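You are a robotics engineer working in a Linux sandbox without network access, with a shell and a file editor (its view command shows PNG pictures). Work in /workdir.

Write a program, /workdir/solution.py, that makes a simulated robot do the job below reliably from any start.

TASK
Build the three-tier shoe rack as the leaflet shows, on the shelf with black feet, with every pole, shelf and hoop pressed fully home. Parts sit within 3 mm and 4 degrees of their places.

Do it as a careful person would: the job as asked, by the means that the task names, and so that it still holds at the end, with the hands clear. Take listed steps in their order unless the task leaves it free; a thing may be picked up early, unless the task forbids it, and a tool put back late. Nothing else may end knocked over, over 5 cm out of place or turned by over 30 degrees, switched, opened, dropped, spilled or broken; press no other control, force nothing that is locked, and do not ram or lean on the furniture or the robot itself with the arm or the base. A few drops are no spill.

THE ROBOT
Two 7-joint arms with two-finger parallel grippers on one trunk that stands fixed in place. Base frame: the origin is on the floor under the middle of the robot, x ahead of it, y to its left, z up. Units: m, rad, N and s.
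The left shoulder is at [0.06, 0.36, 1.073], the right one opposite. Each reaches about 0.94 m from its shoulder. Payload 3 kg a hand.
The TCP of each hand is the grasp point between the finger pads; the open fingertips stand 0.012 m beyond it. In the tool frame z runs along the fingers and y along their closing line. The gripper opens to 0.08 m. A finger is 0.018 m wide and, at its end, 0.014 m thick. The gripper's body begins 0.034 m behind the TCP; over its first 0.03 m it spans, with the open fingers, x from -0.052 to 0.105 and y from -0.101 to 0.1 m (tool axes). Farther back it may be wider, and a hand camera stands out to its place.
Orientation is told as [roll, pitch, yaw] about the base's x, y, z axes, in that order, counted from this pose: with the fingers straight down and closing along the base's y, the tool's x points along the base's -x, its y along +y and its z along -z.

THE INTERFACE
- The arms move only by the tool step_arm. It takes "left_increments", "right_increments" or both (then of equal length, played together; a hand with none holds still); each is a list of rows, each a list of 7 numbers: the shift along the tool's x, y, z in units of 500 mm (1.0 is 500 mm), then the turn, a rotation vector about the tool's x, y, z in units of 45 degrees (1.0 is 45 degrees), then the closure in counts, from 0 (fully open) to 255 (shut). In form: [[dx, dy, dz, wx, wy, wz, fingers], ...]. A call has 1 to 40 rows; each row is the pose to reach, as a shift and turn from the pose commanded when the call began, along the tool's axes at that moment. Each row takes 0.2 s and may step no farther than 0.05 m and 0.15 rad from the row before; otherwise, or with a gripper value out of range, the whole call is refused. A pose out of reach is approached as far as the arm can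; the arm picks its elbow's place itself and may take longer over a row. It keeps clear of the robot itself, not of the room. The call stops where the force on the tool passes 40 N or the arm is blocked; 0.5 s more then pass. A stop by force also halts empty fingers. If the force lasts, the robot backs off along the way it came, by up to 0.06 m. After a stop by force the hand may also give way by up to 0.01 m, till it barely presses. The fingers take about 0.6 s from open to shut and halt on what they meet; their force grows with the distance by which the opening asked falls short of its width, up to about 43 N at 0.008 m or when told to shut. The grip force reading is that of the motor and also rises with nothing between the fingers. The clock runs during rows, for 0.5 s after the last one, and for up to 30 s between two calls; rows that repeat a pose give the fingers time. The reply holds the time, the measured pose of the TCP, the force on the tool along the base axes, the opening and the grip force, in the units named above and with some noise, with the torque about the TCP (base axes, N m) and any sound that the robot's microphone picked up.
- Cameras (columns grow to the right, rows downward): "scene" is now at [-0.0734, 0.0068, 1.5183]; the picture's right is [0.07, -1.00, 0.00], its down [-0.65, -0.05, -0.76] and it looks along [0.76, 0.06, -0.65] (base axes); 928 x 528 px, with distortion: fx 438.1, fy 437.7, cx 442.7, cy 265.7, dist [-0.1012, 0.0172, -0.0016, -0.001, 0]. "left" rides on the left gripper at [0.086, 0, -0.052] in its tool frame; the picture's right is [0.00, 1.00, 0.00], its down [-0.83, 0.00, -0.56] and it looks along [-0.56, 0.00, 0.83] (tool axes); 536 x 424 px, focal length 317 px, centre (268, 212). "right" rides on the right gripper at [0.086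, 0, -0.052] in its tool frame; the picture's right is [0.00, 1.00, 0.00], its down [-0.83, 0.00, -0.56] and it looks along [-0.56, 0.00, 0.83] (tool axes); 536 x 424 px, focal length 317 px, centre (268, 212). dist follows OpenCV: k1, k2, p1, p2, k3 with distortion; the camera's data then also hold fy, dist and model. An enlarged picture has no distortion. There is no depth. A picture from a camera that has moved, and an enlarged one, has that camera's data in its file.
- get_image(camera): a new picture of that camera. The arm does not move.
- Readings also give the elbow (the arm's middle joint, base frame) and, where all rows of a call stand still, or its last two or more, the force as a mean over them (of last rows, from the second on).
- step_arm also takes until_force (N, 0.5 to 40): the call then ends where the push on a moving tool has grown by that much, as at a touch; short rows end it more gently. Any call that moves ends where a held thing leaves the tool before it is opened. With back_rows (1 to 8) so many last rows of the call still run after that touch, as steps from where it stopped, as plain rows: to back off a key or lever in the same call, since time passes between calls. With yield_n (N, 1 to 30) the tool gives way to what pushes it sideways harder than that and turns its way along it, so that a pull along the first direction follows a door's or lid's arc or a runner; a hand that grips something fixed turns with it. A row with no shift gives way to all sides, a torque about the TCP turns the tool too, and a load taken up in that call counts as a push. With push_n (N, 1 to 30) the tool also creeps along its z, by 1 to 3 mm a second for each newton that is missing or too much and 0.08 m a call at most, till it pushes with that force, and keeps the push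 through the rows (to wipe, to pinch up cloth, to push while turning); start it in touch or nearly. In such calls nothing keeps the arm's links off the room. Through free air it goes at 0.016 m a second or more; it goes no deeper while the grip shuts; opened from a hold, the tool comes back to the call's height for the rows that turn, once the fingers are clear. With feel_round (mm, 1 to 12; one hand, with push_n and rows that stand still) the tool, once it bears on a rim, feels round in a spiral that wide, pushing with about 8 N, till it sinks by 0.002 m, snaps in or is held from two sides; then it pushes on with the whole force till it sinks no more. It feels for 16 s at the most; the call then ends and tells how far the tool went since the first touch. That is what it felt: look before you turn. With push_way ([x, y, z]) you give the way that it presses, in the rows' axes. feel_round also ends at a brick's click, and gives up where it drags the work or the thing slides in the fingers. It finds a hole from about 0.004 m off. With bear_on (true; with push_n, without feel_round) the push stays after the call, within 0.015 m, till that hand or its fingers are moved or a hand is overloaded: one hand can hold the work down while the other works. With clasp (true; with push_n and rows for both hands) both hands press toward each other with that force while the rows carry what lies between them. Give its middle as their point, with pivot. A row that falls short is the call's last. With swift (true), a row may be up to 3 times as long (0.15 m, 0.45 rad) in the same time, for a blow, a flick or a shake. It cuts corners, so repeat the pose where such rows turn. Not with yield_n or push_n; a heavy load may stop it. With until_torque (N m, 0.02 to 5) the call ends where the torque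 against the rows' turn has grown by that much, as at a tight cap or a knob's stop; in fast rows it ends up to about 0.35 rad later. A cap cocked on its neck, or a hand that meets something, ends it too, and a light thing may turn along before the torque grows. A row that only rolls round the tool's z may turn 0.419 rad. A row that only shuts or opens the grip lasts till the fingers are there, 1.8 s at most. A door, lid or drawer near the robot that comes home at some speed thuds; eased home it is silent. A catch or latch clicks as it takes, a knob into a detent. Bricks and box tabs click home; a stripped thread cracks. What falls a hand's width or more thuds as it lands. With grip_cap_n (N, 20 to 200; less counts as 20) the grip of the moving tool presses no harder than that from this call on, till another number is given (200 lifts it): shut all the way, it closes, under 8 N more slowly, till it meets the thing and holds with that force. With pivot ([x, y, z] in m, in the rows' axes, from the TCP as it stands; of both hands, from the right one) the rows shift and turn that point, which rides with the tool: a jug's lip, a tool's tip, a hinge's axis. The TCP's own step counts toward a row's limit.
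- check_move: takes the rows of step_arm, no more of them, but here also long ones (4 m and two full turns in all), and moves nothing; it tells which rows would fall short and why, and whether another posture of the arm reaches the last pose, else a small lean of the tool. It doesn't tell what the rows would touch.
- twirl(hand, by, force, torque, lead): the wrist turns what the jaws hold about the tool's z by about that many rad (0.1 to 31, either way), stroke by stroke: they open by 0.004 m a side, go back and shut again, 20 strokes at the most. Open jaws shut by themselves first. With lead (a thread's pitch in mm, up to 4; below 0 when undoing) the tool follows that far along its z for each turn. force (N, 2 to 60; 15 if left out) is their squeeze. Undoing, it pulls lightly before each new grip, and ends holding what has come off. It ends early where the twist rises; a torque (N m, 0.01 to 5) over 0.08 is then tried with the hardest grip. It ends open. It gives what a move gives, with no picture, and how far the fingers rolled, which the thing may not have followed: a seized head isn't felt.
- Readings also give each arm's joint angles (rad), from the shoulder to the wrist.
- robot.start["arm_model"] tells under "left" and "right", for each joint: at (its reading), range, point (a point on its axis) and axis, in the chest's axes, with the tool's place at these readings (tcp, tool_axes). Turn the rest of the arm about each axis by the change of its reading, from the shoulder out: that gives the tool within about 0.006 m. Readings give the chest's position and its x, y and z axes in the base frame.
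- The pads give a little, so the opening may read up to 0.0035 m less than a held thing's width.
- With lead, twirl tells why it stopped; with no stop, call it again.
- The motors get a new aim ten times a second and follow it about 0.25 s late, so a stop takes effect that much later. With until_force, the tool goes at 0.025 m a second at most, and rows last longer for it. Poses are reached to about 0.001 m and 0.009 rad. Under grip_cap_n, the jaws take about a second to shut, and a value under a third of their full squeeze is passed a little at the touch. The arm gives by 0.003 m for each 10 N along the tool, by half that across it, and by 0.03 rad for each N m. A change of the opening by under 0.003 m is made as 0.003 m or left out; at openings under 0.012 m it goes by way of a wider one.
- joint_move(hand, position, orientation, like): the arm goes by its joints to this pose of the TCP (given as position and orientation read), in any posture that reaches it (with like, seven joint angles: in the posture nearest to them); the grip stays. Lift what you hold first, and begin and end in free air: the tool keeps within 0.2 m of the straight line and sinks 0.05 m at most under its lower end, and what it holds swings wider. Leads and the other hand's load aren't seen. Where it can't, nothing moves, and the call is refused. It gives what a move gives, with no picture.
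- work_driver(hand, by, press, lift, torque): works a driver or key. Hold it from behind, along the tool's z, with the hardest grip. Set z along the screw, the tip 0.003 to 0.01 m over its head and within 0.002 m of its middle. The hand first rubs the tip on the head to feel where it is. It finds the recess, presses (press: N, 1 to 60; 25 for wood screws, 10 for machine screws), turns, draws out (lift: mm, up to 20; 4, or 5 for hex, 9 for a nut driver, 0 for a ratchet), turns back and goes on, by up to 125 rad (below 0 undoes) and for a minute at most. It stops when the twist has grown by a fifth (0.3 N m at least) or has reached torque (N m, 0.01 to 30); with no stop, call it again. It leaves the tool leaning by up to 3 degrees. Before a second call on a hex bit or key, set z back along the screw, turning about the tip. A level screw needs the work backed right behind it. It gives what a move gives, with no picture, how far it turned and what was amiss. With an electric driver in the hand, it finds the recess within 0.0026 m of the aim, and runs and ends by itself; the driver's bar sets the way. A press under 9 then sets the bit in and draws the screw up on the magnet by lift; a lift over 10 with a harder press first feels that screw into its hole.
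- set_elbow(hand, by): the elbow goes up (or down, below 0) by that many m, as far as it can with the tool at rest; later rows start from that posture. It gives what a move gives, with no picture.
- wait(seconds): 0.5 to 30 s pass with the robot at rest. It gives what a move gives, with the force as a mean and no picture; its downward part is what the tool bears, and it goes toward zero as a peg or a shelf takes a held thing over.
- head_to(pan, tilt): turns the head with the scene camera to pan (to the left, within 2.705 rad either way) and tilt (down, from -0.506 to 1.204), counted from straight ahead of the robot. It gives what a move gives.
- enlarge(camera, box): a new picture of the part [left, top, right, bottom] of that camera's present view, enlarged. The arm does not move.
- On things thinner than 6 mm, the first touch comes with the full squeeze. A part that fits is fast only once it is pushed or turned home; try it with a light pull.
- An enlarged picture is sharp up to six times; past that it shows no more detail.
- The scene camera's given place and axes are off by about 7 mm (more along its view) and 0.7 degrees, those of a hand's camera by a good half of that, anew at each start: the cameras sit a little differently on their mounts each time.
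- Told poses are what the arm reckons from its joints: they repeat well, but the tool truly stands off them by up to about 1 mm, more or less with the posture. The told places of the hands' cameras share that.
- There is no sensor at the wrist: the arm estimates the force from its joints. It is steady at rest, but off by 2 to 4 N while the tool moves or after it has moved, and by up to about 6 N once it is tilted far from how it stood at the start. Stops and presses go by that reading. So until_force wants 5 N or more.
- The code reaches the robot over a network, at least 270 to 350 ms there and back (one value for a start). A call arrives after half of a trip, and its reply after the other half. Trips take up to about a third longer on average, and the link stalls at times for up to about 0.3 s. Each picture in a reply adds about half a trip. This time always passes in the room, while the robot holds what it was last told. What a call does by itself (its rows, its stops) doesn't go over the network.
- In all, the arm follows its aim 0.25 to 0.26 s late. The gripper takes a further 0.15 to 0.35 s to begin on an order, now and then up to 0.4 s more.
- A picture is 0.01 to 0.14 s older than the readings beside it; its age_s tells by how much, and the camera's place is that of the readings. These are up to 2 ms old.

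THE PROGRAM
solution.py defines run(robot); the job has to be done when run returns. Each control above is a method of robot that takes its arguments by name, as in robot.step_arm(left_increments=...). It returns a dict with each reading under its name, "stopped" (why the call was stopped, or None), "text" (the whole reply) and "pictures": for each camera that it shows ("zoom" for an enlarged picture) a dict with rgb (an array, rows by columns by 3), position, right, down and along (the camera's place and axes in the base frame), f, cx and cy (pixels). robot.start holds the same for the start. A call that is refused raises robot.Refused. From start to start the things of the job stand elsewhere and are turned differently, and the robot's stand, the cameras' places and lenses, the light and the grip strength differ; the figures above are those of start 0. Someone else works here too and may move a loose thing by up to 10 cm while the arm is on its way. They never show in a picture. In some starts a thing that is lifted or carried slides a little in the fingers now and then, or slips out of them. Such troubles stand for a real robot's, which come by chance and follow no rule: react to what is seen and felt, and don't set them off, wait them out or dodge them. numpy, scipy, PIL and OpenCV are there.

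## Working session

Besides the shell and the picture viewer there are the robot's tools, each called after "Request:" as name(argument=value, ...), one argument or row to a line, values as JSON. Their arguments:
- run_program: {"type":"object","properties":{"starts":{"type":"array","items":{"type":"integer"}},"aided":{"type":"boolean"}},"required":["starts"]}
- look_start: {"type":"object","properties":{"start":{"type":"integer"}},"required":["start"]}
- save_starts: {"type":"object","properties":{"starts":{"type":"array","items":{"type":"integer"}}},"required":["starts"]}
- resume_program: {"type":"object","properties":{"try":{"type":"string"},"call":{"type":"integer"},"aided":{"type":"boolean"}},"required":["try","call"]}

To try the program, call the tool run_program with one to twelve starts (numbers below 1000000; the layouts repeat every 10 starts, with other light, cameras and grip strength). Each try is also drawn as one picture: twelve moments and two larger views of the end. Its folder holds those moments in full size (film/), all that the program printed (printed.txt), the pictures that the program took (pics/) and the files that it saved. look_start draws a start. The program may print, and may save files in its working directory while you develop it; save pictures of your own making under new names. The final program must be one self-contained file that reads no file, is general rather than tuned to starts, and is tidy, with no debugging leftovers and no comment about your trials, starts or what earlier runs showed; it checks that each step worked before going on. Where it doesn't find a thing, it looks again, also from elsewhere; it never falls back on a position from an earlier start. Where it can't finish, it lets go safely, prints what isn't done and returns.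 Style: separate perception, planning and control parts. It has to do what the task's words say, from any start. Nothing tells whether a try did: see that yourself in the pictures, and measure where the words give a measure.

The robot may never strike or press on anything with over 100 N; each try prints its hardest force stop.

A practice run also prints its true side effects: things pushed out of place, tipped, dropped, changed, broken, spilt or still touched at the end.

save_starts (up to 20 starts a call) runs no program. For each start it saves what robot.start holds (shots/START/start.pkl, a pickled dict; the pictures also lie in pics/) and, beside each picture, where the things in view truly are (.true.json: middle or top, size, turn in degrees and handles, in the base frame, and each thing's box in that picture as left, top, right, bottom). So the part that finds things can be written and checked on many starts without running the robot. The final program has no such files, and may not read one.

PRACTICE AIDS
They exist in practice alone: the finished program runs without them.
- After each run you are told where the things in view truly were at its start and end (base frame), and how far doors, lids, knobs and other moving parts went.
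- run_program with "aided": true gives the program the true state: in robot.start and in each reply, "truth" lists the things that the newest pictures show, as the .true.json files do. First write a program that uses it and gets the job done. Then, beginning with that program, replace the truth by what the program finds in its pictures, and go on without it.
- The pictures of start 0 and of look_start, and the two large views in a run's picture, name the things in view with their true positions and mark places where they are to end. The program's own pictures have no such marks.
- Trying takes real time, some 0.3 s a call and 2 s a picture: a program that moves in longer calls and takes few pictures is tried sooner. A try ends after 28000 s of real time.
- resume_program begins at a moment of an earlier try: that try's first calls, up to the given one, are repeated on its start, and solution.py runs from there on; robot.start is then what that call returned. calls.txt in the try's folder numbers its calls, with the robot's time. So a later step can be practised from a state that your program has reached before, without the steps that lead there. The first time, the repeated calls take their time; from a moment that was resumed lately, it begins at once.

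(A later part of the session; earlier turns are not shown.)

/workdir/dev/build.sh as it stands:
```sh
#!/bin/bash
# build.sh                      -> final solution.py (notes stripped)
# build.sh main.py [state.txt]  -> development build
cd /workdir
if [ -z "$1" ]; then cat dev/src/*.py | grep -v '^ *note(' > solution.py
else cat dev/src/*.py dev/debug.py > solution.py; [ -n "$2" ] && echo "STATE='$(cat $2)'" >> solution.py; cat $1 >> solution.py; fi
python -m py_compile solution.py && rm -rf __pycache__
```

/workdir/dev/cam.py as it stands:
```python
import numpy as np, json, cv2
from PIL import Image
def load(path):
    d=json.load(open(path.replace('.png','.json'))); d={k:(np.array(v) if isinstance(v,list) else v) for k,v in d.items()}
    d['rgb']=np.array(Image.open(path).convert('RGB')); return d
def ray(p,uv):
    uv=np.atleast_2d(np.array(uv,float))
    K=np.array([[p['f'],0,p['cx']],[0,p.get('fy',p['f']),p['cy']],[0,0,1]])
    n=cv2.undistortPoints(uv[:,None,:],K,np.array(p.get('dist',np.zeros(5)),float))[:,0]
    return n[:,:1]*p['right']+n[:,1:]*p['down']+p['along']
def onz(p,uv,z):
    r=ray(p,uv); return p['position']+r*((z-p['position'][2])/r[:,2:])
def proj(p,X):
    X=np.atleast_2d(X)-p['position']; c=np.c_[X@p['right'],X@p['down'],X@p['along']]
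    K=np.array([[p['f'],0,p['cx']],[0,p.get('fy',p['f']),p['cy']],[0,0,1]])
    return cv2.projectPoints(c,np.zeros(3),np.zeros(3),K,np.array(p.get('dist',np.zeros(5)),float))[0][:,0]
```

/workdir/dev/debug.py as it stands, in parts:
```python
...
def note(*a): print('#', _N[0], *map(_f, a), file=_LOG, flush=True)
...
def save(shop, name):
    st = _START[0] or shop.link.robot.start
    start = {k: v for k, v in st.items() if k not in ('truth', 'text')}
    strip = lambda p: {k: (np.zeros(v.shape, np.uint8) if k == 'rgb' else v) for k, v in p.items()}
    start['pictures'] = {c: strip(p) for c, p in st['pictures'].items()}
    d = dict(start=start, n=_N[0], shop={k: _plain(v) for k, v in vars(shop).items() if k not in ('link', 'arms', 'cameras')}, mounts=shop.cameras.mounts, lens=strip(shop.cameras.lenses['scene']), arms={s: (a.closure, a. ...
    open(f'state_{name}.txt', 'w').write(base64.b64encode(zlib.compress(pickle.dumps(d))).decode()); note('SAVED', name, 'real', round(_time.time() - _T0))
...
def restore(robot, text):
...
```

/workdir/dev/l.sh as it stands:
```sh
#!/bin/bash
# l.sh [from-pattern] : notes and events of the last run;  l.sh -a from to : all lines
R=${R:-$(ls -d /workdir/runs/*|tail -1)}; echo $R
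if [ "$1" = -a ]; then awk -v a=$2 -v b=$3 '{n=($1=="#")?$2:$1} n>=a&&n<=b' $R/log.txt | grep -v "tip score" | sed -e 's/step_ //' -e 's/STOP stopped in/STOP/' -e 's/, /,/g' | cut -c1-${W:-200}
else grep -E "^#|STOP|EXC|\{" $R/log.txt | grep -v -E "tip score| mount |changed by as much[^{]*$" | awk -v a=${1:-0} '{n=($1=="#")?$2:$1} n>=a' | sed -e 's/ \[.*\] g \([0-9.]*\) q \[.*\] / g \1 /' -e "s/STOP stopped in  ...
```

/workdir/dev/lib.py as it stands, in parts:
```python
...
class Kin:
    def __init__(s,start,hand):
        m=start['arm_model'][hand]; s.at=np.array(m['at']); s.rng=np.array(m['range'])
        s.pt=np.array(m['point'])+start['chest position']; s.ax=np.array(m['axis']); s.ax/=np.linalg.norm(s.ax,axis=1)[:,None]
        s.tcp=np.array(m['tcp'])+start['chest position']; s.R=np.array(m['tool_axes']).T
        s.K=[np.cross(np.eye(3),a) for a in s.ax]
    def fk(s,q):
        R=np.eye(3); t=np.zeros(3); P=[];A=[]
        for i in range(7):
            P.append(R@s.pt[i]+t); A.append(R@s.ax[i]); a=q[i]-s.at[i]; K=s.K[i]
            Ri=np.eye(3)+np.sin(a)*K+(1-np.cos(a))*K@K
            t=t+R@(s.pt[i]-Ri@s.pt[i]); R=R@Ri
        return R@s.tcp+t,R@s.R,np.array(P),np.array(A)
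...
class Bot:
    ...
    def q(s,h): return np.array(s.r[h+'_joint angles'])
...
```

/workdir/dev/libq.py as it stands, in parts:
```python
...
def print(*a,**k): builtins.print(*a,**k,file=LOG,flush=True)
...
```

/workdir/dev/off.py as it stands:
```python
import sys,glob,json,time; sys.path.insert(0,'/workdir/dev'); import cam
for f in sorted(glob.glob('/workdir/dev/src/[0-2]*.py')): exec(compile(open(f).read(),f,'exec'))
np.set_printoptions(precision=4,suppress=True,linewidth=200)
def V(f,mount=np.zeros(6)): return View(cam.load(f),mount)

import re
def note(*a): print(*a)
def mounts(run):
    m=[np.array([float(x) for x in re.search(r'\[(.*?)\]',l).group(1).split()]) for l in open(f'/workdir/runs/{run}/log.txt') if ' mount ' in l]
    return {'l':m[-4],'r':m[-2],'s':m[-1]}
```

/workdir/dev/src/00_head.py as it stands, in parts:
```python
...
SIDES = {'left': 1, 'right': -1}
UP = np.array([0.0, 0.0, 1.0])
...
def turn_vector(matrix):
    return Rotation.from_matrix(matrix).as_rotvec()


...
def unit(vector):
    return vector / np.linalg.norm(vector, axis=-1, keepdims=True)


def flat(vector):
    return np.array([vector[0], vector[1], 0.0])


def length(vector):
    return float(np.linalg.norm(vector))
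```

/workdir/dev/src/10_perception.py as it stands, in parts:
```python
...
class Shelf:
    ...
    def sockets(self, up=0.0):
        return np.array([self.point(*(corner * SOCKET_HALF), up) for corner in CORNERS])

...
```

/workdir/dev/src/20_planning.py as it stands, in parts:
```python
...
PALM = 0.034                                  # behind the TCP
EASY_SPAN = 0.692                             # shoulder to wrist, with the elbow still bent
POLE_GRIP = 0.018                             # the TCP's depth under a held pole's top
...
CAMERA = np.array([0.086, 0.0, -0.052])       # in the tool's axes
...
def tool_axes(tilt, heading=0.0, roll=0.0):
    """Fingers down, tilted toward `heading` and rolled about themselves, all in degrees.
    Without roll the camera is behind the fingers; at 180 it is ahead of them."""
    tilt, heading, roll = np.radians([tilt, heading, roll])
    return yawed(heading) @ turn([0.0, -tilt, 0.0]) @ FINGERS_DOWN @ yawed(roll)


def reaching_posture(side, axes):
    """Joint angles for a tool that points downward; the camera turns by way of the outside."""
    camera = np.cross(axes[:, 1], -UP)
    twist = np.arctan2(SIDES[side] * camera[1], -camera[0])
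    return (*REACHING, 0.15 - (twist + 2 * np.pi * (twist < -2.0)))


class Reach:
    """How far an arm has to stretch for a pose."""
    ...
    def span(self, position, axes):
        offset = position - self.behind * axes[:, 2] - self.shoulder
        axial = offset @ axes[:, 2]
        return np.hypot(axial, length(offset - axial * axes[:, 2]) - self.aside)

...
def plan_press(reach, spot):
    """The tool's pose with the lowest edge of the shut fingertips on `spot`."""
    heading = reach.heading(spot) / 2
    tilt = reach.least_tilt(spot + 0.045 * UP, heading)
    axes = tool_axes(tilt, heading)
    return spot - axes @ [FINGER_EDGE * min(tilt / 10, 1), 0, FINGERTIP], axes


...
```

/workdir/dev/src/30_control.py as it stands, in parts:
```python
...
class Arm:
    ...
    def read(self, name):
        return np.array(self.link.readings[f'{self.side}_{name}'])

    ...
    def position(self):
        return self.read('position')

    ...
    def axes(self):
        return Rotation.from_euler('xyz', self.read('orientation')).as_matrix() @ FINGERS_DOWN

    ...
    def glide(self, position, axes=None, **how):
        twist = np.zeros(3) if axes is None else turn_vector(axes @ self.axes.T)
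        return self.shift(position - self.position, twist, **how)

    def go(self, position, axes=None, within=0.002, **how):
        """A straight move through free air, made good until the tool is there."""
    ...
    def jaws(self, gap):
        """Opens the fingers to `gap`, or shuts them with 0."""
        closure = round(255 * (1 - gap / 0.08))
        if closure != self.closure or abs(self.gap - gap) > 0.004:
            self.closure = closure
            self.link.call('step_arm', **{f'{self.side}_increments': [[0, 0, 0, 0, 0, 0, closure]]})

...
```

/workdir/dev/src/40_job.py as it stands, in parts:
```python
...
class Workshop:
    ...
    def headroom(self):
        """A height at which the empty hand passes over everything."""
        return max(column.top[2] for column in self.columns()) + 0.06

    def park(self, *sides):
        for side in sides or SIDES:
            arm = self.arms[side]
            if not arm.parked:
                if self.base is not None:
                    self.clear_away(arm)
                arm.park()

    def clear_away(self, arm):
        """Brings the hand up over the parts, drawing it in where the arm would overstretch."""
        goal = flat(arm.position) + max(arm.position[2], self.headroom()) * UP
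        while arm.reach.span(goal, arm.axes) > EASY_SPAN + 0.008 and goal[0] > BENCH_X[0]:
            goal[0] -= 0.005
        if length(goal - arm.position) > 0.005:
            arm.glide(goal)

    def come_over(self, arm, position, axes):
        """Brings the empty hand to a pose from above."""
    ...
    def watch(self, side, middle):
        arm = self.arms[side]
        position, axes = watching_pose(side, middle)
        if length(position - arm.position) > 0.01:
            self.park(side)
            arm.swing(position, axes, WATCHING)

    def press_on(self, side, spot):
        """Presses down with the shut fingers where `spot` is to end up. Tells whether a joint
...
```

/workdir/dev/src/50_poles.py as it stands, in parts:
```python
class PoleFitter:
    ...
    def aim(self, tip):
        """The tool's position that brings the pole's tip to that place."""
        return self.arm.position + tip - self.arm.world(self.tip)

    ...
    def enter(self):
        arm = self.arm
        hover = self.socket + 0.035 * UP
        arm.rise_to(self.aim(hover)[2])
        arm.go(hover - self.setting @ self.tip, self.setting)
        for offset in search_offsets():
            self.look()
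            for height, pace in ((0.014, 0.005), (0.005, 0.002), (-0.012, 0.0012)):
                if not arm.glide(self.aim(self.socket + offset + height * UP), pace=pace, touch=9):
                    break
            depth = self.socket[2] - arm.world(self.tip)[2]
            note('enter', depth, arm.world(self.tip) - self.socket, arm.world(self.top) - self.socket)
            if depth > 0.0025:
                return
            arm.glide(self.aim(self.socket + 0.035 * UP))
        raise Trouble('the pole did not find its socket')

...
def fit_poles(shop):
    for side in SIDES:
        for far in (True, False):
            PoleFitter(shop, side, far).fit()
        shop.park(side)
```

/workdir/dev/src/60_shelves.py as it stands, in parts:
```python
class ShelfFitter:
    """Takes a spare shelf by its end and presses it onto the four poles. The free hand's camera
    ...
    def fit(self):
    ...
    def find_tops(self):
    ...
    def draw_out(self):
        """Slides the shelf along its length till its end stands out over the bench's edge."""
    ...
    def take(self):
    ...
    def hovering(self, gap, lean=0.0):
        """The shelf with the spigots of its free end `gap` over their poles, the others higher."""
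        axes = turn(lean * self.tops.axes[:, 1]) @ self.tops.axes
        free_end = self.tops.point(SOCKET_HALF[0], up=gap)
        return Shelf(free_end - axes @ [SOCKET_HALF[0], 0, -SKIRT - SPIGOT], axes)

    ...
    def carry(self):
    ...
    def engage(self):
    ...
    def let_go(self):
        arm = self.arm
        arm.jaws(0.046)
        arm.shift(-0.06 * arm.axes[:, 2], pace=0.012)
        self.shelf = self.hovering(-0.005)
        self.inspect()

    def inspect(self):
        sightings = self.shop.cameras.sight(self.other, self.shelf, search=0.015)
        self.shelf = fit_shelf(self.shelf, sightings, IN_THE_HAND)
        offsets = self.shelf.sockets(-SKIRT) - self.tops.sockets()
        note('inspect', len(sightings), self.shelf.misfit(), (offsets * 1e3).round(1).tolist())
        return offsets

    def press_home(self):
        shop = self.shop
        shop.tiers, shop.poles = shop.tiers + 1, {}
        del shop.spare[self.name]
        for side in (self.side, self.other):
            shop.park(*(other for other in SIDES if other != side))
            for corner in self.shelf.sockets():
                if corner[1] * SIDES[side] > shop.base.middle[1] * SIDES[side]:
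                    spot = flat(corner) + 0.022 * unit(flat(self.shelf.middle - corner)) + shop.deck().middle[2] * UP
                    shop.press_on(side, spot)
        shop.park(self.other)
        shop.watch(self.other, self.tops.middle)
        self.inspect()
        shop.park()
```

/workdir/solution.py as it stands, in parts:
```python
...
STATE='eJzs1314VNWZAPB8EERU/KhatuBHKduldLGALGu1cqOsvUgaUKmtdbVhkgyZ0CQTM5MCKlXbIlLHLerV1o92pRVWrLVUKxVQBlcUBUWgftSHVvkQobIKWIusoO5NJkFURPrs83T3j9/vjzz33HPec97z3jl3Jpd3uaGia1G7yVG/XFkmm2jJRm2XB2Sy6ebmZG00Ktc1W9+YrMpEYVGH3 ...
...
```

View /tmp/m.png

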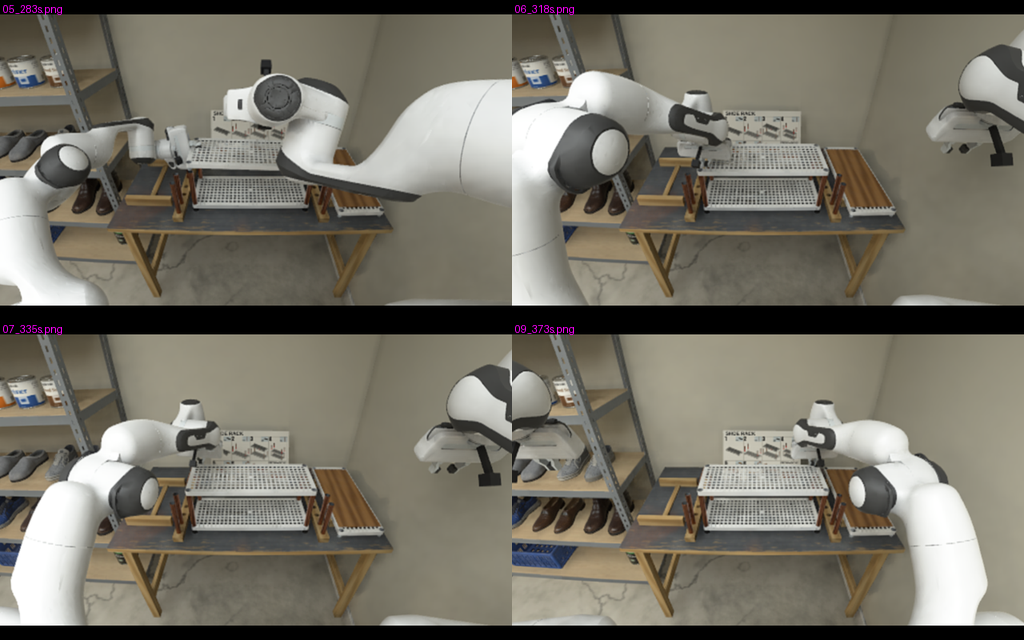

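```bash
cd /workdir; python - <<'E'
import re
p='dev/src/40_job.py'; s=open(p).read()
s=s.replace("""        goal = flat(arm.position) + max(arm.position[2], self.headroom()) * UP
        while arm.reach""","""        height = self.headroom() + HAND_HALF_WIDTH * abs(arm.axes[2, 1])
        goal = flat(arm.position) + max(arm.position[2], height) * UP
        while arm.reach""")
open(p,'w').write(s)
p='dev/src/20_planning.py'; s=open(p).read()
s=s.replace("""EASY_SPAN =""","""HAND_HALF_WIDTH = 0.102
EASY_SPAN =""",1)
open(p,'w').write(s)
p='dev/src/50_poles.py'; s=open(p).read()
s=s.replace("""        hover = self.socket + 0.035 * UP
        arm.rise_to""","""        lens = flat(self.setting @ (CAMERA - self.tip))
        aside = -0.5 * max(0.09 - length(lens), 0) * unit(lens)
        hover = self.socket + 0.035 * UP + aside
        arm.rise_to""")
s=s.replace("arm.glide(self.aim(self.socket + 0.035 * UP))","arm.glide(self.aim(self.socket + 0.035 * UP + aside))")
open(p,'w').write(s)
p='dev/src/60_shelves.py'; s=open(p).read()
s=s.replace("""        self.shelf = self.hovering(-0.005)
        self.inspect()
""","""        self.shelf = self.hovering(-0.011)
        self.inspect()
        self.shop.tiers, self.shop.poles = self.shop.tiers + 1, {}
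        del self.shop.spare[self.name]
        self.shop.park(self.side)
        self.inspect()
""")
s=s.replace("""        shop.tiers, shop.poles = shop.tiers + 1, {}
        del shop.spare[self.name]
        for side in""","""        for side in""")
s=s.replace("""                    shop.press_on(side, spot)
""","""                    shop.press_on(side, spot)
                    if side == self.side: shop.park(side); shop.watch(self.other, self.tops.middle); self.inspect(); shop.park(self.other)
""")
open(p,'w').write(s)
E
cat > dev/m1.py <<'E'
def run(robot):
    shop = restore(robot, STATE)
    f = ShelfFitter(shop, 'grid')
    f.draw_out(); f.find_tops(); f.take(); f.carry(); f.engage(); f.let_go(); save(shop, 'laid1')
    f.press_home(); save(shop, 'shelf1')
    fit_poles(shop); save(shop, 'poles2')
    ShelfFitter(shop, 'wood-topped').fit(); save(shop, 'shelf2')
E
dev/build.sh dev/m1.py runs/018_start4/state_poles1.txt
```

```text
(no output)
```

Request:
resume_program(
  try="018_start4",
  call=132,
  aided=true,
)

```text
start 4: the program ran to its end; ended at 852 s after 371 calls; force stops 1, the hardest at 40 N; side effects: none; picture: runs/027_start4/film.png
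truly, at the start (base frame, m): footed shelf middle [0.765, -0.035, 0.76], turned -90.0 degrees; grid shelf middle [0.85, 0.422, 0.787], turned 0.0 degrees; wood-topped shelf middle [0.85, -0.492, 0.788], turned 0.0 degrees; copper pole middle [0.63, 0.27, 0.834], turned -90.0 degrees; copper pole middle [0.685, 0.27, 0.834], turned -90.0 degrees; copper pole middle [0.74, 0.27, 0.834], turned -90.0 degrees; copper pole middle [0.795, 0.27, 0.834], turned -90.0 degrees; copper pole middle [0.63, -0.34, 0.834], turned -90.0 degrees; copper pole middle [0.685, -0.34, 0.834], turned -90.0 degrees; copper pole middle [0.74, -0.34, 0.834], turned -90.0 degrees; copper pole middle [0.795, -0.34, 0.834], turned -90.0 degrees; copper hoop middle [0.955, 0.27, 0.802], turned -90.0 degrees; copper hoop middle [0.955, -0.34, 0.802], turned -90.0 degrees; drying block middle [0.835, -0.34, 0.754], turned -90.0 degrees; drying rest middle [0.85, -0.492, 0.762], turned -90.0 degrees; drying block middle [0.835, 0.27, 0.754], turned -90.0 degrees
truly, at the end (base frame, m): footed shelf middle [0.762, -0.034, 0.759], turned -90.0 degrees; grid shelf middle [0.762, -0.034, 0.952], turned -90.0 degrees; wood-topped shelf middle [0.762, -0.034, 1.145], turned 90.0 degrees; copper pole middle [0.849, 0.207, 1.048], turned -95.0 degrees; copper pole middle [0.673, 0.206, 1.048], turned -7.0 degrees; copper pole middle [0.673, 0.206, 0.857], turned -97.0 degrees; copper pole middle [0.849, 0.207, 0.857], turned -120.0 degrees; copper pole middle [0.851, -0.274, 1.048], turned -87.0 degrees; copper pole middle [0.675, -0.275, 1.048], turned -176.0 degrees; copper pole middle [0.675, -0.275, 0.857], turned -87.0 degrees; copper pole middle [0.851, -0.274, 0.857], turned -63.0 degrees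; copper hoop middle [0.955, 0.27, 0.802], turned -90.0 degrees; copper hoop middle [0.955, -0.34, 0.802], turned -90.0 degrees
```

```bash
cd /workdir; W=230 dev/l.sh 182
```

```text
/workdir/runs/027_start4
# 182 look 4 0.0000 off ((-0.0000 -0.2000 5.8000) (-0.0000 -0.1000 5.5000) (0.1000 0.0000 -6.5000) (0.1000 -0.0000 -6.2000)) vs guess ((0.2000 0.5000 -0.6000) (-0.4000 0.3000 -0.4000)) droop 0.1080
# 185 look 4 0.0001 off ((-0.1000 -0.9000 -10.6000) (-0.1000 -0.7000 -11.0000) (0.6000 -0.7000 -12.9000) (0.6000 -0.9000 -12.5000)) vs guess ((0.1000 -0.1000 0.0000) (0.6000 0.1000 0.8000)) droop 0.1069
# 189 inspect 4 0.0001 ((0.0000 -0.9000 5.4000) (0.0000 -0.7000 4.9000) (0.6000 -0.7000 3.0000) (0.6000 -0.9000 3.4000))
# 193 inspect 4 0.0001 ((0.1000 -1.0000 5.3000) (0.1000 -0.8000 4.9000) (0.7000 -0.8000 2.9000) (0.7000 -1.0000 3.3000))
# 193 SAVED laid1 real 110
# 207 press_on False 0.0003
# 213 inspect 4 0.0001 ((0.6000 -1.7000 0.9000) (0.6000 -1.5000 3.7000) (1.0000 -1.5000 6.0000) (1.0000 -1.7000 3.2000))
# 227 press_on False -0.0004
# 233 inspect 4 0.0001 ((-0.1000 -2.1000 1.0000) (-0.1000 -1.6000 0.5000) (1.2000 -1.6000 2.7000) (1.2000 -2.1000 3.2000))
# 247 press_on False -0.0005
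# 259 press_on False -0.0008
# 265 inspect 4 0.0001 ((-0.2000 -1.4000 1.0000) (-0.2000 -0.7000 0.6000) (1.9000 -0.7000 -1.6000) (1.9000 -1.4000 -1.3000))
# 266 SAVED shelf1 real 260
# 266 plan left [0.6284 0.27   0.9283] [0.8516 0.2061 0.9713] tilt 24.0000 cam [0.9135 0.     0.4067] room 0.0270
# 279 look (0.8667 0.0105 [-0.0018  0.0015  0.    ]) [ 0.0005 -0.0006  0.    ]
# 282 enter 0.0089 [-0.0004 -0.0003 -0.0089] [-0.0012 -0.0006  0.1791]
287 step_ l 479.6 g 0.0226  {'heard': 'snap'}
# 288 press True [0.0003 0.0001 0.1706]
# 291 top (0.9333 0.0095 [0.0006 0.0003 0.    ])
# 291 plan left [0.6836 0.2701 0.9283] [0.6756 0.2054 0.9713] tilt 12.0000 cam [-0.      0.9781 -0.2079] room 0.0121
# 304 look (0.8500 0.0106 [-0.0024  0.0016  0.    ]) [0.0006 0.0013 0.    ]
# 307 enter 0.0076 [ 0.0002  0.0003 -0.0076] [ 0.     -0.002   0.1804]
312 step_ l 521.7 g 0.0216  {'heard': 'snap'}
# 313 press True [-0.0004 -0.0007  0.1709]
# 316 top (1.0000 0.0094 [-0.0023  0.0002  0.    ])
# 318 plan right [ 0.6312 -0.3402  0.9283] [ 0.8534 -0.2749  0.9713] tilt 22.0000 cam [0.9272 0.     0.3746] room 0.0245
# 331 look (0.8083 0.0106 [-0.0009  0.0022  0.    ]) [-0.0002  0.0002  0.    ]
# 334 enter 0.0070 [-0.0001 -0.0003 -0.007 ] [-0.0018  0.0001  0.181 ]
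340 step_ r 570.1 g 0.0226  {'heard': 'snap'}
# 341 press True [-0.0011 -0.0002  0.1707]
# 344 top (0.9750 0.0098 [0.     0.0005 0.    ])
# 344 plan right [ 0.6863 -0.3401  0.9283] [ 0.6774 -0.2756  0.9713] tilt 12.0000 cam [-0.     -0.9781 -0.2079] room 0.0120
# 355 look (0.7583 0.0106 [-0.0007  0.0021  0.    ]) [-0.0022  0.0012  0.    ]
# 358 enter 0.0069 [ 0.0006  0.0001 -0.0069] [ 0.0029 -0.0004  0.1811]
364 step_ r 612.0 g 0.0216  {'heard': 'snap'}
# 365 press True [-0.0001 -0.0002  0.1706]
# 368 top (0.9333 0.0097 [-0.0035  0.001   0.    ])
# 370 SAVED poles2 real 496
# 372 locate [ 0.85   -0.4908  0.8063] [ 1.      0.0024 -0.    ] 3 0.0002
# 383 locate [ 0.8011 -0.4909  0.8063] [ 1.      0.0056 -0.    ] 3 0.0001
# 386 tops [-0.003   0.0024 -0.0008] ([0.4 0.1] [-0.4  0. ] [ 0.  -0.1] [ 0. -0.]) (1.0000 1.0000 0.8750 1.0000)
# 391 shelf gap 0.0104 [-0.0236  0.0051  0.2185]
# 401 look 4 0.0001 off ((0.5000 3.4000 51.6000) (0.5000 2.9000 50.8000) (-1.0000 2.8000 55.6000) (-1.0000 3.4000 56.4000)) vs guess ((0.9000 3.4000 -4.2000) (-0.9000 2.7000 1.6000)) droop -0.1030
# 404 look 4 0.0001 off ((0.3000 0.6000 36.6000) (0.3000 0.0000 37.1000) (-1.3000 -0.1000 25.8000) (-1.3000 0.5000 25.3000)) vs guess ((-0.0000 -0.0000 0.0000) (-0.6000 -0.2000 0.8000)) droop -0.1015
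# 407 look 4 0.0001 off ((-0.6000 0.3000 19.8000) (-0.6000 -0.2000 20.3000) (-2.1000 -0.4000 8.9000) (-2.1000 0.2000 8.4000)) vs guess ((-0.0000 0.1000 0.1000) (0.1000 0.2000 -0.1000)) droop -0.1018
# 410 look 4 0.0000 off ((1.4000 0.2000 19.9000) (1.4000 -0.3000 20.4000) (-0.1000 -0.5000 9.0000) (-0.1000 0.1000 8.5000)) vs guess ((0.0000 -0.1000 -0.1000) (0.0000 -0.1000 -0.1000)) droop -0.1018
# 413 look 4 0.0001 off ((2.0000 0.0000 4.6000) (2.0000 -0.6000 5.2000) (0.1000 -0.8000 -6.1000) (0.1000 -0.1000 -6.7000)) vs guess ((0.1000 -0.2000 0.1000) (0.7000 -0.0000 0.3000)) droop -0.1015
# 416 look 4 0.0001 off ((0.0000 -0.3000 5.0000) (0.0000 -0.5000 5.5000) (-0.6000 -0.7000 -5.8000) (-0.6000 -0.5000 -6.3000)) vs guess ((0.1000 0.2000 -0.0000) (-0.2000 0.1000 -1.0000)) droop -0.1034
# 419 look 4 0.0001 off ((-0.0000 0.5000 -11.4000) (-0.0000 0.4000 -11.1000) (-0.3000 0.4000 -11.4000) (-0.3000 0.5000 -11.7000)) vs guess ((-0.2000 0.0000 0.0000) (-0.2000 0.0000 1.1000)) droop -0.1006
# 423 inspect 4 0.0001 ((0.2000 0.5000 4.2000) (0.2000 0.4000 4.4000) (-0.1000 0.4000 4.4000) (-0.1000 0.5000 4.2000))
# 427 inspect 4 0.0001 ((0.4000 0.3000 4.2000) (0.4000 0.2000 4.2000) (-0.0000 0.2000 4.0000) (-0.0000 0.3000 3.9000))
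# 442 press_on False 0.0024
# 448 inspect 4 0.0000 ((-0.9000 0.6000 -0.4000) (-0.8000 0.6000 2.9000) (-0.6000 0.6000 6.3000) (-0.6000 0.5000 3.0000))
# 460 press_on False 0.0017
# 466 inspect 4 0.0001 ((0.0000 0.3000 -0.6000) (0.0000 0.1000 -0.4000) (-0.6000 0.1000 3.3000) (-0.6000 0.3000 3.2000))
# 481 press_on False 0.0018
# 496 press_on False 0.0017
# 502 inspect 4 0.0000 ((0.8000 -0.8000 -0.6000) (0.9000 -1.3000 -0.2000) (-0.7000 -1.3000 -0.5000) (-0.7000 -0.8000 -0.8000))
# 503 SAVED shelf2 real 786
```

View /workdir/runs/027_start4/film.png

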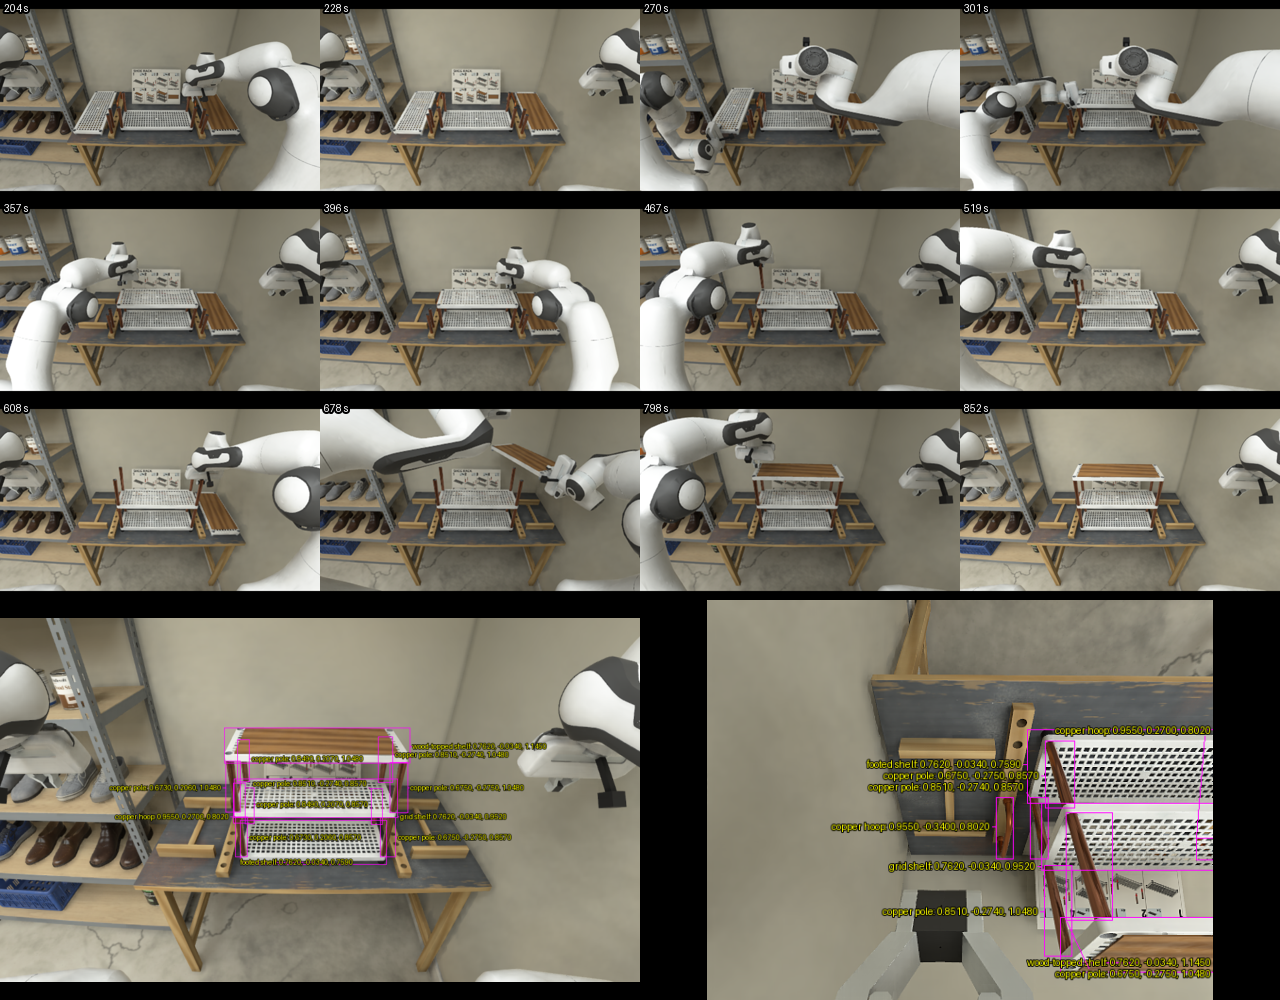

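```bash
cd /workdir; grep STOP runs/027_start4/log.txt | grep -v "as much" | cut -c1-250; python - <<'E'
import json
d=json.load(open('/workdir/shots/4/pics/000_scene.true.json')) if __import__('os').path.exists('/workdir/shots/4/pics/000_scene.true.json') else None
print(str(d)[:1500])
E
cat > dev/m2.py <<'E'
def run(robot):
    shop = restore(robot, STATE)
    deck = shop.deck()
    for side in SIDES:
        shop.park(*(other for other in SIDES if other != side))
        arm = shop.arms[side]
        for far in (False, True):
            corner = deck.sockets()[shop.corner(side, far)]
            spot = corner + 0.022 * unit(flat(deck.middle - corner))
            position, axes = plan_press(arm.reach, spot)
            arm.jaws(0)
            shop.come_over(arm, position + 0.03 * UP, axes)
            arm.go(position + 0.012 * UP, axes, within=0.001)
            for depth in (0.008, 0.026):
                try:
                    arm.glide(position - depth * UP, pace=0.05)
                except Blocked: pass
                note(depth, arm.position - position, arm.read('force'), shop.link.readings['text'][-300:].replace('\n', '|'))
                arm.glide(position + 0.008 * UP, axes)
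    shop.park()
E
dev/build.sh dev/m2.py runs/027_start4/state_laid1.txt
```

```text
140 step_ l 220.8 [0.7883, 0.4224, 0.8193] [-0.002, -0.356, 0.0] F [-0.9, 0.7, 2.1] M [-0.05, 0.1, -0.06] g 0.0476 q [-0.14, 0.78, 0.05, 1.72, 0.0, 0.29, -0.11] STOP stopped in row 2 (left hand): the force on the tool passed its limit at 40 N (the re
{'time_s': 0.0, 'things': [{'name': 'footed shelf', 'centre': [0.765, -0.035, 0.76], 'size': [0.508, 0.203, 0.039], 'yaw': -90.0, 'tilt': 0, 'foot_top_z': [0.74, 0.779], 'box': [382, 236, 591, 311]}, {'name': 'grid shelf', 'centre': [0.85, 0.422, 0.787], 'size': [0.505, 0.2, 0.036], 'yaw': 0.0, 'tilt': 0, 'foot_top_z': [0.769, 0.805], 'box': [248, 184, 374, 304]}, {'name': 'wood-topped shelf', 'centre': [0.85, -0.492, 0.788], 'size': [0.505, 0.2, 0.039], 'yaw': 0.0, 'tilt': 0, 'foot_top_z': [0.769, 0.808], 'box': [607, 215, 730, 332]}, {'name': 'copper pole', 'centre': [0.63, 0.27, 0.834], 'size': [0.023, 0.022, 0.188], 'yaw': -90.0, 'tilt': 0, 'foot_top_z': [0.74, 0.928], 'box': [341, 242, 360, 301]}, {'name': 'copper pole', 'centre': [0.685, 0.27, 0.834], 'size': [0.023, 0.022, 0.188], 'yaw': -90.0, 'tilt': 0, 'foot_top_z': [0.74, 0.928], 'box': [348, 227, 366, 285]}, {'name': 'copper pole', 'centre': [0.74, 0.27, 0.834], 'size': [0.023, 0.022, 0.188], 'yaw': -90.0, 'tilt': 0, 'foot_top_z': [0.74, 0.928], 'box': [354, 213, 370, 270]}, {'name': 'copper pole', 'centre': [0.795, 0.27, 0.834], 'size': [0.023, 0.022, 0.188], 'yaw': -90.0, 'tilt': 0, 'foot_top_z': [0.74, 0.928], 'box': [359, 203, 375, 256]}, {'name': 'copper pole', 'centre': [0.63, -0.34, 0.834], 'size': [0.023, 0.022, 0.188], 'yaw': -90.0, 'tilt': 0, 'foot_top_z': [0.74, 0.928], 'box': [611, 260, 642, 319]}, {'name': 'copper pole', 'centre': [0.685, -0.34, 0.834], 'size': [0.023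, 0.022, 0.188], 'yaw': -90.0, 'ti
```

Request:
resume_program(
  try="027_start4",
  call=193,
  aided=true,
)

```text
start 4: the program ran to its end; ended at 374 s after 39 calls; force stops 3, the hardest at 46 N; side effects: none; picture: runs/028_start4/film.png
truly, at the start (base frame, m): footed shelf middle [0.765, -0.035, 0.76], turned -90.0 degrees; grid shelf middle [0.85, 0.422, 0.787], turned 0.0 degrees; wood-topped shelf middle [0.85, -0.492, 0.788], turned 0.0 degrees; copper pole middle [0.63, 0.27, 0.834], turned -90.0 degrees; copper pole middle [0.685, 0.27, 0.834], turned -90.0 degrees; copper pole middle [0.74, 0.27, 0.834], turned -90.0 degrees; copper pole middle [0.795, 0.27, 0.834], turned -90.0 degrees; copper pole middle [0.63, -0.34, 0.834], turned -90.0 degrees; copper pole middle [0.685, -0.34, 0.834], turned -90.0 degrees; copper pole middle [0.74, -0.34, 0.834], turned -90.0 degrees; copper pole middle [0.795, -0.34, 0.834], turned -90.0 degrees; copper hoop middle [0.955, 0.27, 0.802], turned -90.0 degrees; copper hoop middle [0.955, -0.34, 0.802], turned -90.0 degrees; drying block middle [0.835, -0.34, 0.754], turned -90.0 degrees; drying rest middle [0.85, -0.492, 0.762], turned -90.0 degrees; drying block middle [0.835, 0.27, 0.754], turned -90.0 degrees
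truly, at the end (base frame, m): footed shelf middle [0.763, -0.034, 0.76], turned -90.0 degrees; grid shelf middle [0.764, -0.034, 0.953], turned -90.0 degrees; wood-topped shelf middle [0.85, -0.492, 0.788], turned 0.0 degrees; copper pole middle [0.63, 0.27, 0.834], turned -90.0 degrees; copper pole middle [0.685, 0.27, 0.834], turned -90.0 degrees; copper pole middle [0.675, 0.206, 0.857], turned -97.0 degrees; copper pole middle [0.851, 0.207, 0.857], turned -119.0 degrees; copper pole middle [0.63, -0.34, 0.834], turned -90.0 degrees; copper pole middle [0.685, -0.34, 0.834], turned -90.0 degrees; copper pole middle [0.677, -0.275, 0.857], turned -86.0 degrees; copper pole middle [0.853, -0.274, 0.856], turned -63.0 degrees; copper hoop middle [0.955, 0.27, 0.802], turned -90.0 degrees; copper hoop middle [0.955, -0.34, 0.802], turned -90.0 degrees
```

```bash
cd /workdir; W=420 dev/l.sh 182
```

```text
/workdir/runs/028_start4
# 199 0.0080 [ 0.0006 -0.0005  0.0006] [-2.   2.1 16.6] 328,-0.291]|right_elbow: [-0.121,-0.331,1.3432]|left joints allow a turn about the tool's z of: [4.363,-2.094]|chest position: [-0.0004,0.0001,1.0729]|chest axes: [[1.0,0.0,0.0003],[0.0,1.0,0.0001],[-0.0003,-0.0001,1.0]]|head pan,tilt: [0.0,0.621]|stops so far: 1,the hardest at 40 N
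201 step_ l 329.3 g 0.0096 STOP stopped in row 1 (left hand): the force on the tool passed its limit at 46 N (the readings are from after the  
# 201 0.0260 [ 0.0041 -0.0001  0.0003] [-1.5  0.9  7.5] st axes: [[1.0,0.0,0.0001],[0.0,1.0,-0.0001],[-0.0001,0.0001,1.0]]|head pan,tilt: [0.0,0.621]|stops so far: 2,the hardest at 46 N|stopped in row 1 (left hand): the force on the tool passed its limit at 46 N (the readings are from after the stop); the commanded pose is now the measured one
# 208 0.0080 [ 0.0001 -0.0002  0.0001] [ 0.2  1.6 13.2] .01,1.328,-0.291]|right_elbow: [-0.121,-0.331,1.3432]|left joints allow a turn about the tool's z of: [4.014,-2.094]|chest position: [-0.0004,0.0002,1.0729]|chest axes: [[1.0,0.0,0.0003],[0.0,1.0,0.0],[-0.0003,0.0,1.0]]|head pan,tilt: [0.0,0.621]|stops so far: 2,the hardest at 46 N
# 210 0.0260 [ 0.0007 -0.0004 -0.    ] [-3.7  1.5 35.7] .328,-0.291]|right_elbow: [-0.121,-0.331,1.3432]|left joints allow a turn about the tool's z of: [4.014,-2.094]|chest position: [-0.0011,-0.0002,1.0729]|chest axes: [[1.0,0.0,0.001],[0.0,1.0,0.0002],[-0.001,-0.0002,1.0]]|head pan,tilt: [0.0,0.621]|stops so far: 2,the hardest at 46 N
# 218 0.0080 [0.0012 0.0007 0.0029] [-0.2 -0.5 20. ] 4,0.956,0.096]|right_elbow: [0.241,-0.3329,1.343]|right joints allow a turn about the tool's z of: [2.094,-4.189]|chest position: [-0.0005,0.0,1.073]|chest axes: [[1.0,0.0,0.0004],[0.0,1.0,-0.0002],[-0.0004,0.0002,1.0]]|head pan,tilt: [0.0,0.621]|stops so far: 2,the hardest at 46 N
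220 step_ r 356.4 g 0.0099 STOP stopped in row 1 (right hand): the force on the tool passed its limit at 44 N (the readings are from after the 
# 220 0.0260 [ 0.0025  0.0001 -0.0006] [ 0.  -0.2  4. ] 3]|chest axes: [[1.0,0.0,0.0001],[0.0,1.0,0.0],[-0.0001,0.0,1.0]]|head pan,tilt: [0.0,0.621]|stops so far: 3,the hardest at 46 N|stopped in row 1 (right hand): the force on the tool passed its limit at 44 N (the readings are from after the stop); the commanded pose is now the measured one
# 227 0.0080 [0.0003 0.0009 0.0007] [ 0.9  0.5 11.9] .01,1.1,0.066]|right_elbow: [0.348,-0.3179,1.221]|right joints allow a turn about the tool's z of: [2.094,-4.014]|chest position: [-0.0004,0.0,1.073]|chest axes: [[1.0,0.0,0.0003],[0.0,1.0,-0.0001],[-0.0003,0.0001,1.0]]|head pan,tilt: [0.0,0.621]|stops so far: 3,the hardest at 46 N
# 229 0.0260 [ 0.0015 -0.0002 -0.0005] [-3.2  0.3 36.6] ,0.059]|right_elbow: [0.349,-0.319,1.22]|right joints allow a turn about the tool's z of: [2.269,-4.014]|chest position: [-0.0012,0.0004,1.073]|chest axes: [[1.0,-0.0001,0.0011],[0.0001,1.0,-0.0003],[-0.0011,0.0003,1.0]]|head pan,tilt: [0.0,0.621]|stops so far: 3,the hardest at 46 N
```

```bash
cd /workdir; python - <<'E'
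import json,numpy as np
for s in (0,1,2,3,4):
    d=json.load(open(f'/workdir/shots/{s}/pics/000_scene.true.json'))
    print('L',s)
    for t in d['things']:
        if 'pole' in t['name']: continue
        print('  ',t['name'],t['centre'],t['size'],t['yaw'],t['foot_top_z'])
E
cat dev/k5.py | head -60; ls dev; sed -n 1,60p dev/k1.py
```

```text
L 0
   footed shelf [0.791, -0.029, 0.76] [0.508, 0.203, 0.039] -93.0 [0.74, 0.779]
   grid shelf [0.827, 0.433, 0.787] [0.505, 0.2, 0.036] -2.0 [0.769, 0.805]
   wood-topped shelf [0.844, -0.513, 0.788] [0.505, 0.2, 0.039] 0.0 [0.769, 0.808]
   copper hoop [0.93, 0.272, 0.802] [0.023, 0.2, 0.101] -90.0 [0.752, 0.853]
   copper hoop [0.972, -0.333, 0.802] [0.023, 0.2, 0.101] -87.0 [0.752, 0.853]
   drying block [0.81, 0.272, 0.754] [0.042, 0.47, 0.028] -90.0 [0.74, 0.768]
   drying rest [0.827, 0.433, 0.762] [0.208, 0.322, 0.045] -92.0 [0.74, 0.785]
L 1
   footed shelf [0.765, -0.035, 0.76] [0.508, 0.203, 0.039] -90.0 [0.74, 0.779]
   grid shelf [0.855, 0.427, 0.787] [0.505, 0.2, 0.036] 0.0 [0.769, 0.805]
   wood-topped shelf [0.795, -0.51, 0.788] [0.505, 0.2, 0.039] 2.0 [0.769, 0.808]
   copper hoop [0.932, 0.262, 0.802] [0.023, 0.2, 0.101] -91.0 [0.752, 0.853]
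   copper hoop [0.968, -0.337, 0.802] [0.023, 0.2, 0.101] -92.0 [0.752, 0.853]
   drying block [0.812, 0.266, 0.754] [0.042, 0.47, 0.028] -91.0 [0.74, 0.768]
L 2
   footed shelf [0.75, -0.043, 0.76] [0.508, 0.203, 0.039] -90.0 [0.74, 0.779]
   grid shelf [0.866, 0.423, 0.787] [0.505, 0.2, 0.036] 1.0 [0.769, 0.805]
   wood-topped shelf [0.808, -0.489, 0.788] [0.505, 0.2, 0.039] -3.0 [0.769, 0.808]
   copper hoop [0.953, 0.264, 0.802] [0.023, 0.2, 0.101] -89.0 [0.752, 0.853]
   copper hoop [0.955, -0.34, 0.802] [0.023, 0.2, 0.101] -90.0 [0.752, 0.853]
L 3
   footed shelf [0.762, -0.034, 0.76] [0.508, 0.203, 0.039] -92.0 [0.74, 0.779]
   grid shelf [0.819, 0.417, 0.787] [0.505, 0.2, 0.036] 4.0 [0.769, 0.805]
   wood-topped shelf [0.841, -0.494, 0.788] [0.505, 0.2, 0.039] 1.0 [0.769, 0.808]
   copper hoop [0.929, 0.263, 0.802] [0.023, 0.2, 0.101] -90.0 [0.752, 0.853]
   copper hoop [0.953, -0.329, 0.802] [0.023, 0.2, 0.101] -90.0 [0.752, 0.853]
   drying block [0.833, -0.329, 0.754] [0.042, 0.47, 0.028] -90.0 [0.74, 0.768]
L 4
   footed shelf [0.765, -0.035, 0.76] [0.508, 0.203, 0.039] -90.0 [0.74, 0.779]
   grid shelf [0.85, 0.422, 0.787] [0.505, 0.2, 0.036] 0.0 [0.769, 0.805]
   wood-topped shelf [0.85, -0.492, 0.788] [0.505, 0.2, 0.039] 0.0 [0.769, 0.808]
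   copper hoop [0.955, 0.27, 0.802] [0.023, 0.2, 0.101] -90.0 [0.752, 0.853]
   copper hoop [0.955, -0.34, 0.802] [0.023, 0.2, 0.101] -90.0 [0.752, 0.853]
   drying block [0.835, -0.34, 0.754] [0.042, 0.47, 0.028] -90.0 [0.74, 0.768]
   drying rest [0.85, -0.492, 0.762] [0.208, 0.322, 0.045] -90.0 [0.74, 0.785]
   drying block [0.835, 0.27, 0.754] [0.042, 0.47, 0.028] -90.0 [0.74, 0.768]
exec(open('/workdir/dev/off.py').read())
import pickle
src=open('/workdir/dev/lib.py').read(); exec(src[src.index('class Kin'):src.index('class Bot')])
s=pickle.load(open('/workdir/shots/4/start.pkl','rb')); K=Kin(s,'left')
def ik(p,R,q0,ey):
    def r(q):
        x,Rx,P,A=K.fk(q); return np.r_[p-x,0.3*turn_vector(R@Rx.T),0.1*(P[3][1]-ey),1e-4*(q-q0)]
    o=least_squares(r,q0); return o.x
for y0 in (.42,.455,.488):
  for dy in (0.05,0.09):
    print('wrist y',y0,'elbow dy',dy); q=np.array([-0.5,0.4,0.1,2.6,2.6,1.5,-1.5])
    for x,z,tilt,h in ((.37,.8,90,0),(.37,.9,95,0),(.39,1.0,95,0),(.41,1.1,95,-3),(.43,1.22,95,-6),(.45,1.22,95,-25),(.55,1.22,95,-55),(.73,1.2,95,-90)):
        R=tool_axes(tilt,h,-90); q=ik(np.array([x,y0,z])+0.21*R[:,2],R,q,0.36+dy+(y0-.36)*.3); print('  ',x,z,h,q.round(2),K.fk(q)[2][3].round(2))
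build.sh
cam.py
debug.py
e1.py
e2.py
e3.py
e4.py
e5.py
e6.py
e7.py
k1.py
k2.py
k3.py
k4.py
k5.py
l.sh
lib.py
libq.py
m1.py
m2.py
mont.py
off.py
p.sh
src
t1.py
t2.py
t3.py
t4.py
t5.py
t6.py
t7.py
t8.py
vis.py
import sys,pickle; sys.path.insert(0,'dev')
from lib import *
import cam
p=cam.load('runs/004_start5/pics/007_scene.png')
print('baseboard',onz(p,[[622,975-528],[655,1040-528]],0.0), onz(p,[[630,975-528],[664,1040-528]],0.08))
p=cam.load('runs/004_start5/pics/005_scene.png')
print('rack foot',onz(p,[[1463-928,452]],0.0))
print('bench', onz(p,[[1000-928,232],[1100-928,520]],0.74),onz(p,[[1000-928,232],[1100-928,520]],0.9))
st=pickle.load(open('shots/4/start.pkl','rb'))
K={h:Kin(st,h) for h in('left','right')}
for h in K:
    x,R,P,A=K[h].fk(np.zeros(7)); print(h,x,R.ravel()); print(np.c_[P,A])
rng=np.random.default_rng(0)
def best(h,p,R,n=14):
    k=K[h]; out=[]
    for i in range(n):
        q0=k.at if i==0 else rng.uniform(k.rng[:,0],k.rng[:,1])*0.8
        q,e=k.ik(np.array(p),R,q0)
        if e<1e-3: out.append((round(k.margin(q),2),q,k.fk(q)[2][3]))
    out.sort(key=lambda a:-a[0]); res=[]
    for o in out:
        if all(np.abs(o[1]-r[1]).max()>1.2 for r in res): res.append(o)
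    return res[:4]
if __name__=='__main__':
  for nm,p,R in [('shelf pick r90',[0.56,0.42,0.795],ori(90,0,90)),('shelf pick r-90',[0.56,0.42,0.795],ori(90,0,-90)),
    ('shelf place r90',[0.765,0.2,0.97],ori(90,-90,90)),('shelf place r-90',[0.765,0.2,0.97],ori(90,-90,-90)),
    ('shelf place hi r90',[0.765,0.2,1.17],ori(90,-90,90)),('shelf place hi r-90',[0.765,0.2,1.17],ori(90,-90,-90)),
    ('pole near 30',[0.6,0.27,0.91],ori(30,0,0)),('pole far 30',[0.88,0.2,1.15],ori(30,0,0)),('pole near 45',[0.6,0.27,0.91],ori(45,0,0)),('pole far 45',[0.88,0.2,1.15],ori(45,0,0)),('pole near 45 180',[0.6,0.27,0.91],ori(45,0,180)),('pole far 45 180',[0.88,0.2,1.15],ori(45,0,180)),
    ('hoop',[0.92,0.27,0.845],ori(60,0,0)),('hoop',[0.92,0.27,0.845],ori(60,0,180))]:
    print(nm)
    for m,q,e in best('left',p,R): print('   ',m,q.round(2),'elbow',e.round(2))
```

```bash
cd /workdir
cat > dev/k6.py <<'E'
exec(open('/workdir/dev/off.py').read())
import pickle
src=open('/workdir/dev/lib.py').read(); exec(src[src.index('class Kin'):src.index('class Bot')])
s=pickle.load(open('/workdir/shots/4/start.pkl','rb')); K=Kin(s,'left')
print(K.rng.T)
rc=Reach(s['arm_model']['left'],np.array(s['chest position']))
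def ik(p,R,q0,ey):
    def r(q):
        x,Rx,P,A=K.fk(q); return np.r_[p-x,0.3*turn_vector(R@Rx.T),0.01*(P[3][1]-ey),1e-4*(q-q0)]
    o=least_squares(r,q0); return o.x,o.cost
for p,t,h in (((.75,.42,1.05),30,-60),((.84,.32,.86),30,-60),((.867,.27,.815),30,-60),((.884,.337,.815),30,-60),((.884,.337,.815),35,-55),((.80,.36,.85),30,-60),((.70,.36,1.1),30,-60),((.66,.34,1.28),30,-60),((.677,.2055,1.27),30,-60),((.716,.216,1.27),30,-60),((.716,.216,1.27),35,-55)):
    R=tool_axes(t,h,0); q,c=ik(np.array(p),R,np.array(reaching_posture('left',R)),.38); print(p,t,h,'span %.3f'%rc.span(np.array(p),R),q.round(2),'el',K.fk(q)[2][3].round(2),'wr',K.fk(q)[2][5].round(3),np.round(reaching_posture('left',R)[-1],2))
E
python dev/k6.py
```

```text
[[-2.8623 -1.7279 -2.8623  0.1047 -2.8623 -0.576  -3.6477]
 [ 2.8623  1.7279  2.8623  3.0369  2.8623  3.1241  2.0769]]
(0.75, 0.42, 1.05) 30 -60 span 0.586 [-0.02  0.39 -0.19  1.67  0.68  1.02 -1.59] el [0.25 0.38 1.34] wr [0.623 0.464 1.23 ] -0.9
(0.84, 0.32, 0.86) 30 -60 span 0.646 [-0.1   0.89  0.12  1.36  0.56  0.72 -1.48] el [0.36 0.38 1.21] wr [0.709 0.372 1.035] -0.9
(0.867, 0.27, 0.815) 30 -60 span 0.677 [-0.14  1.1   0.3   1.15  0.31  0.68 -1.3 ] el [0.38 0.38 1.15] wr [0.732 0.335 0.982] -0.9
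(0.884, 0.337, 0.815) 30 -60 span 0.696 [-0.08  1.17  0.07  0.96  0.54  0.84 -1.44] el [0.38 0.38 1.12] wr [0.752 0.392 0.989] -0.9
(0.884, 0.337, 0.815) 35 -55 span 0.684 [-0.08  1.12  0.08  1.06  0.69  0.74 -1.49] el [0.38 0.38 1.14] wr [0.741 0.388 0.981] -0.81
(0.8, 0.36, 0.85) 30 -60 span 0.611 [-0.08  0.79  0.02  1.54  0.74  0.71 -1.66] el [0.34 0.38 1.24] wr [0.676 0.4   1.033] -0.9
(0.7, 0.36, 1.1) 30 -60 span 0.543 [-0.23  0.16  0.14  1.88  0.56  0.96 -1.44] el [0.19 0.38 1.37] wr [0.568 0.414 1.274] -0.9
(0.66, 0.34, 1.28) 30 -60 span 0.592 [ 0.24 -0.02 -0.35  1.66  0.49  1.3  -1.23] el [0.14 0.37 1.39] wr [0.524 0.41  1.445] -0.9
(0.677, 0.2055, 1.27) 30 -60 span 0.597 [-1.1   0.13  1.32  1.65  0.29  1.12 -0.94] el [0.16 0.38 1.38] wr [0.541 0.299 1.423] -0.9
(0.716, 0.216, 1.27) 30 -60 span 0.628 [-0.55  0.22  0.76  1.48  0.27  1.17 -0.94] el [0.2  0.38 1.37] wr [0.58  0.309 1.423] -0.9
(0.716, 0.216, 1.27) 35 -55 span 0.607 [-0.7   0.17  0.89  1.59  0.35  1.03 -0.92] el [0.18 0.38 1.38] wr [0.566 0.309 1.409] -0.81
```

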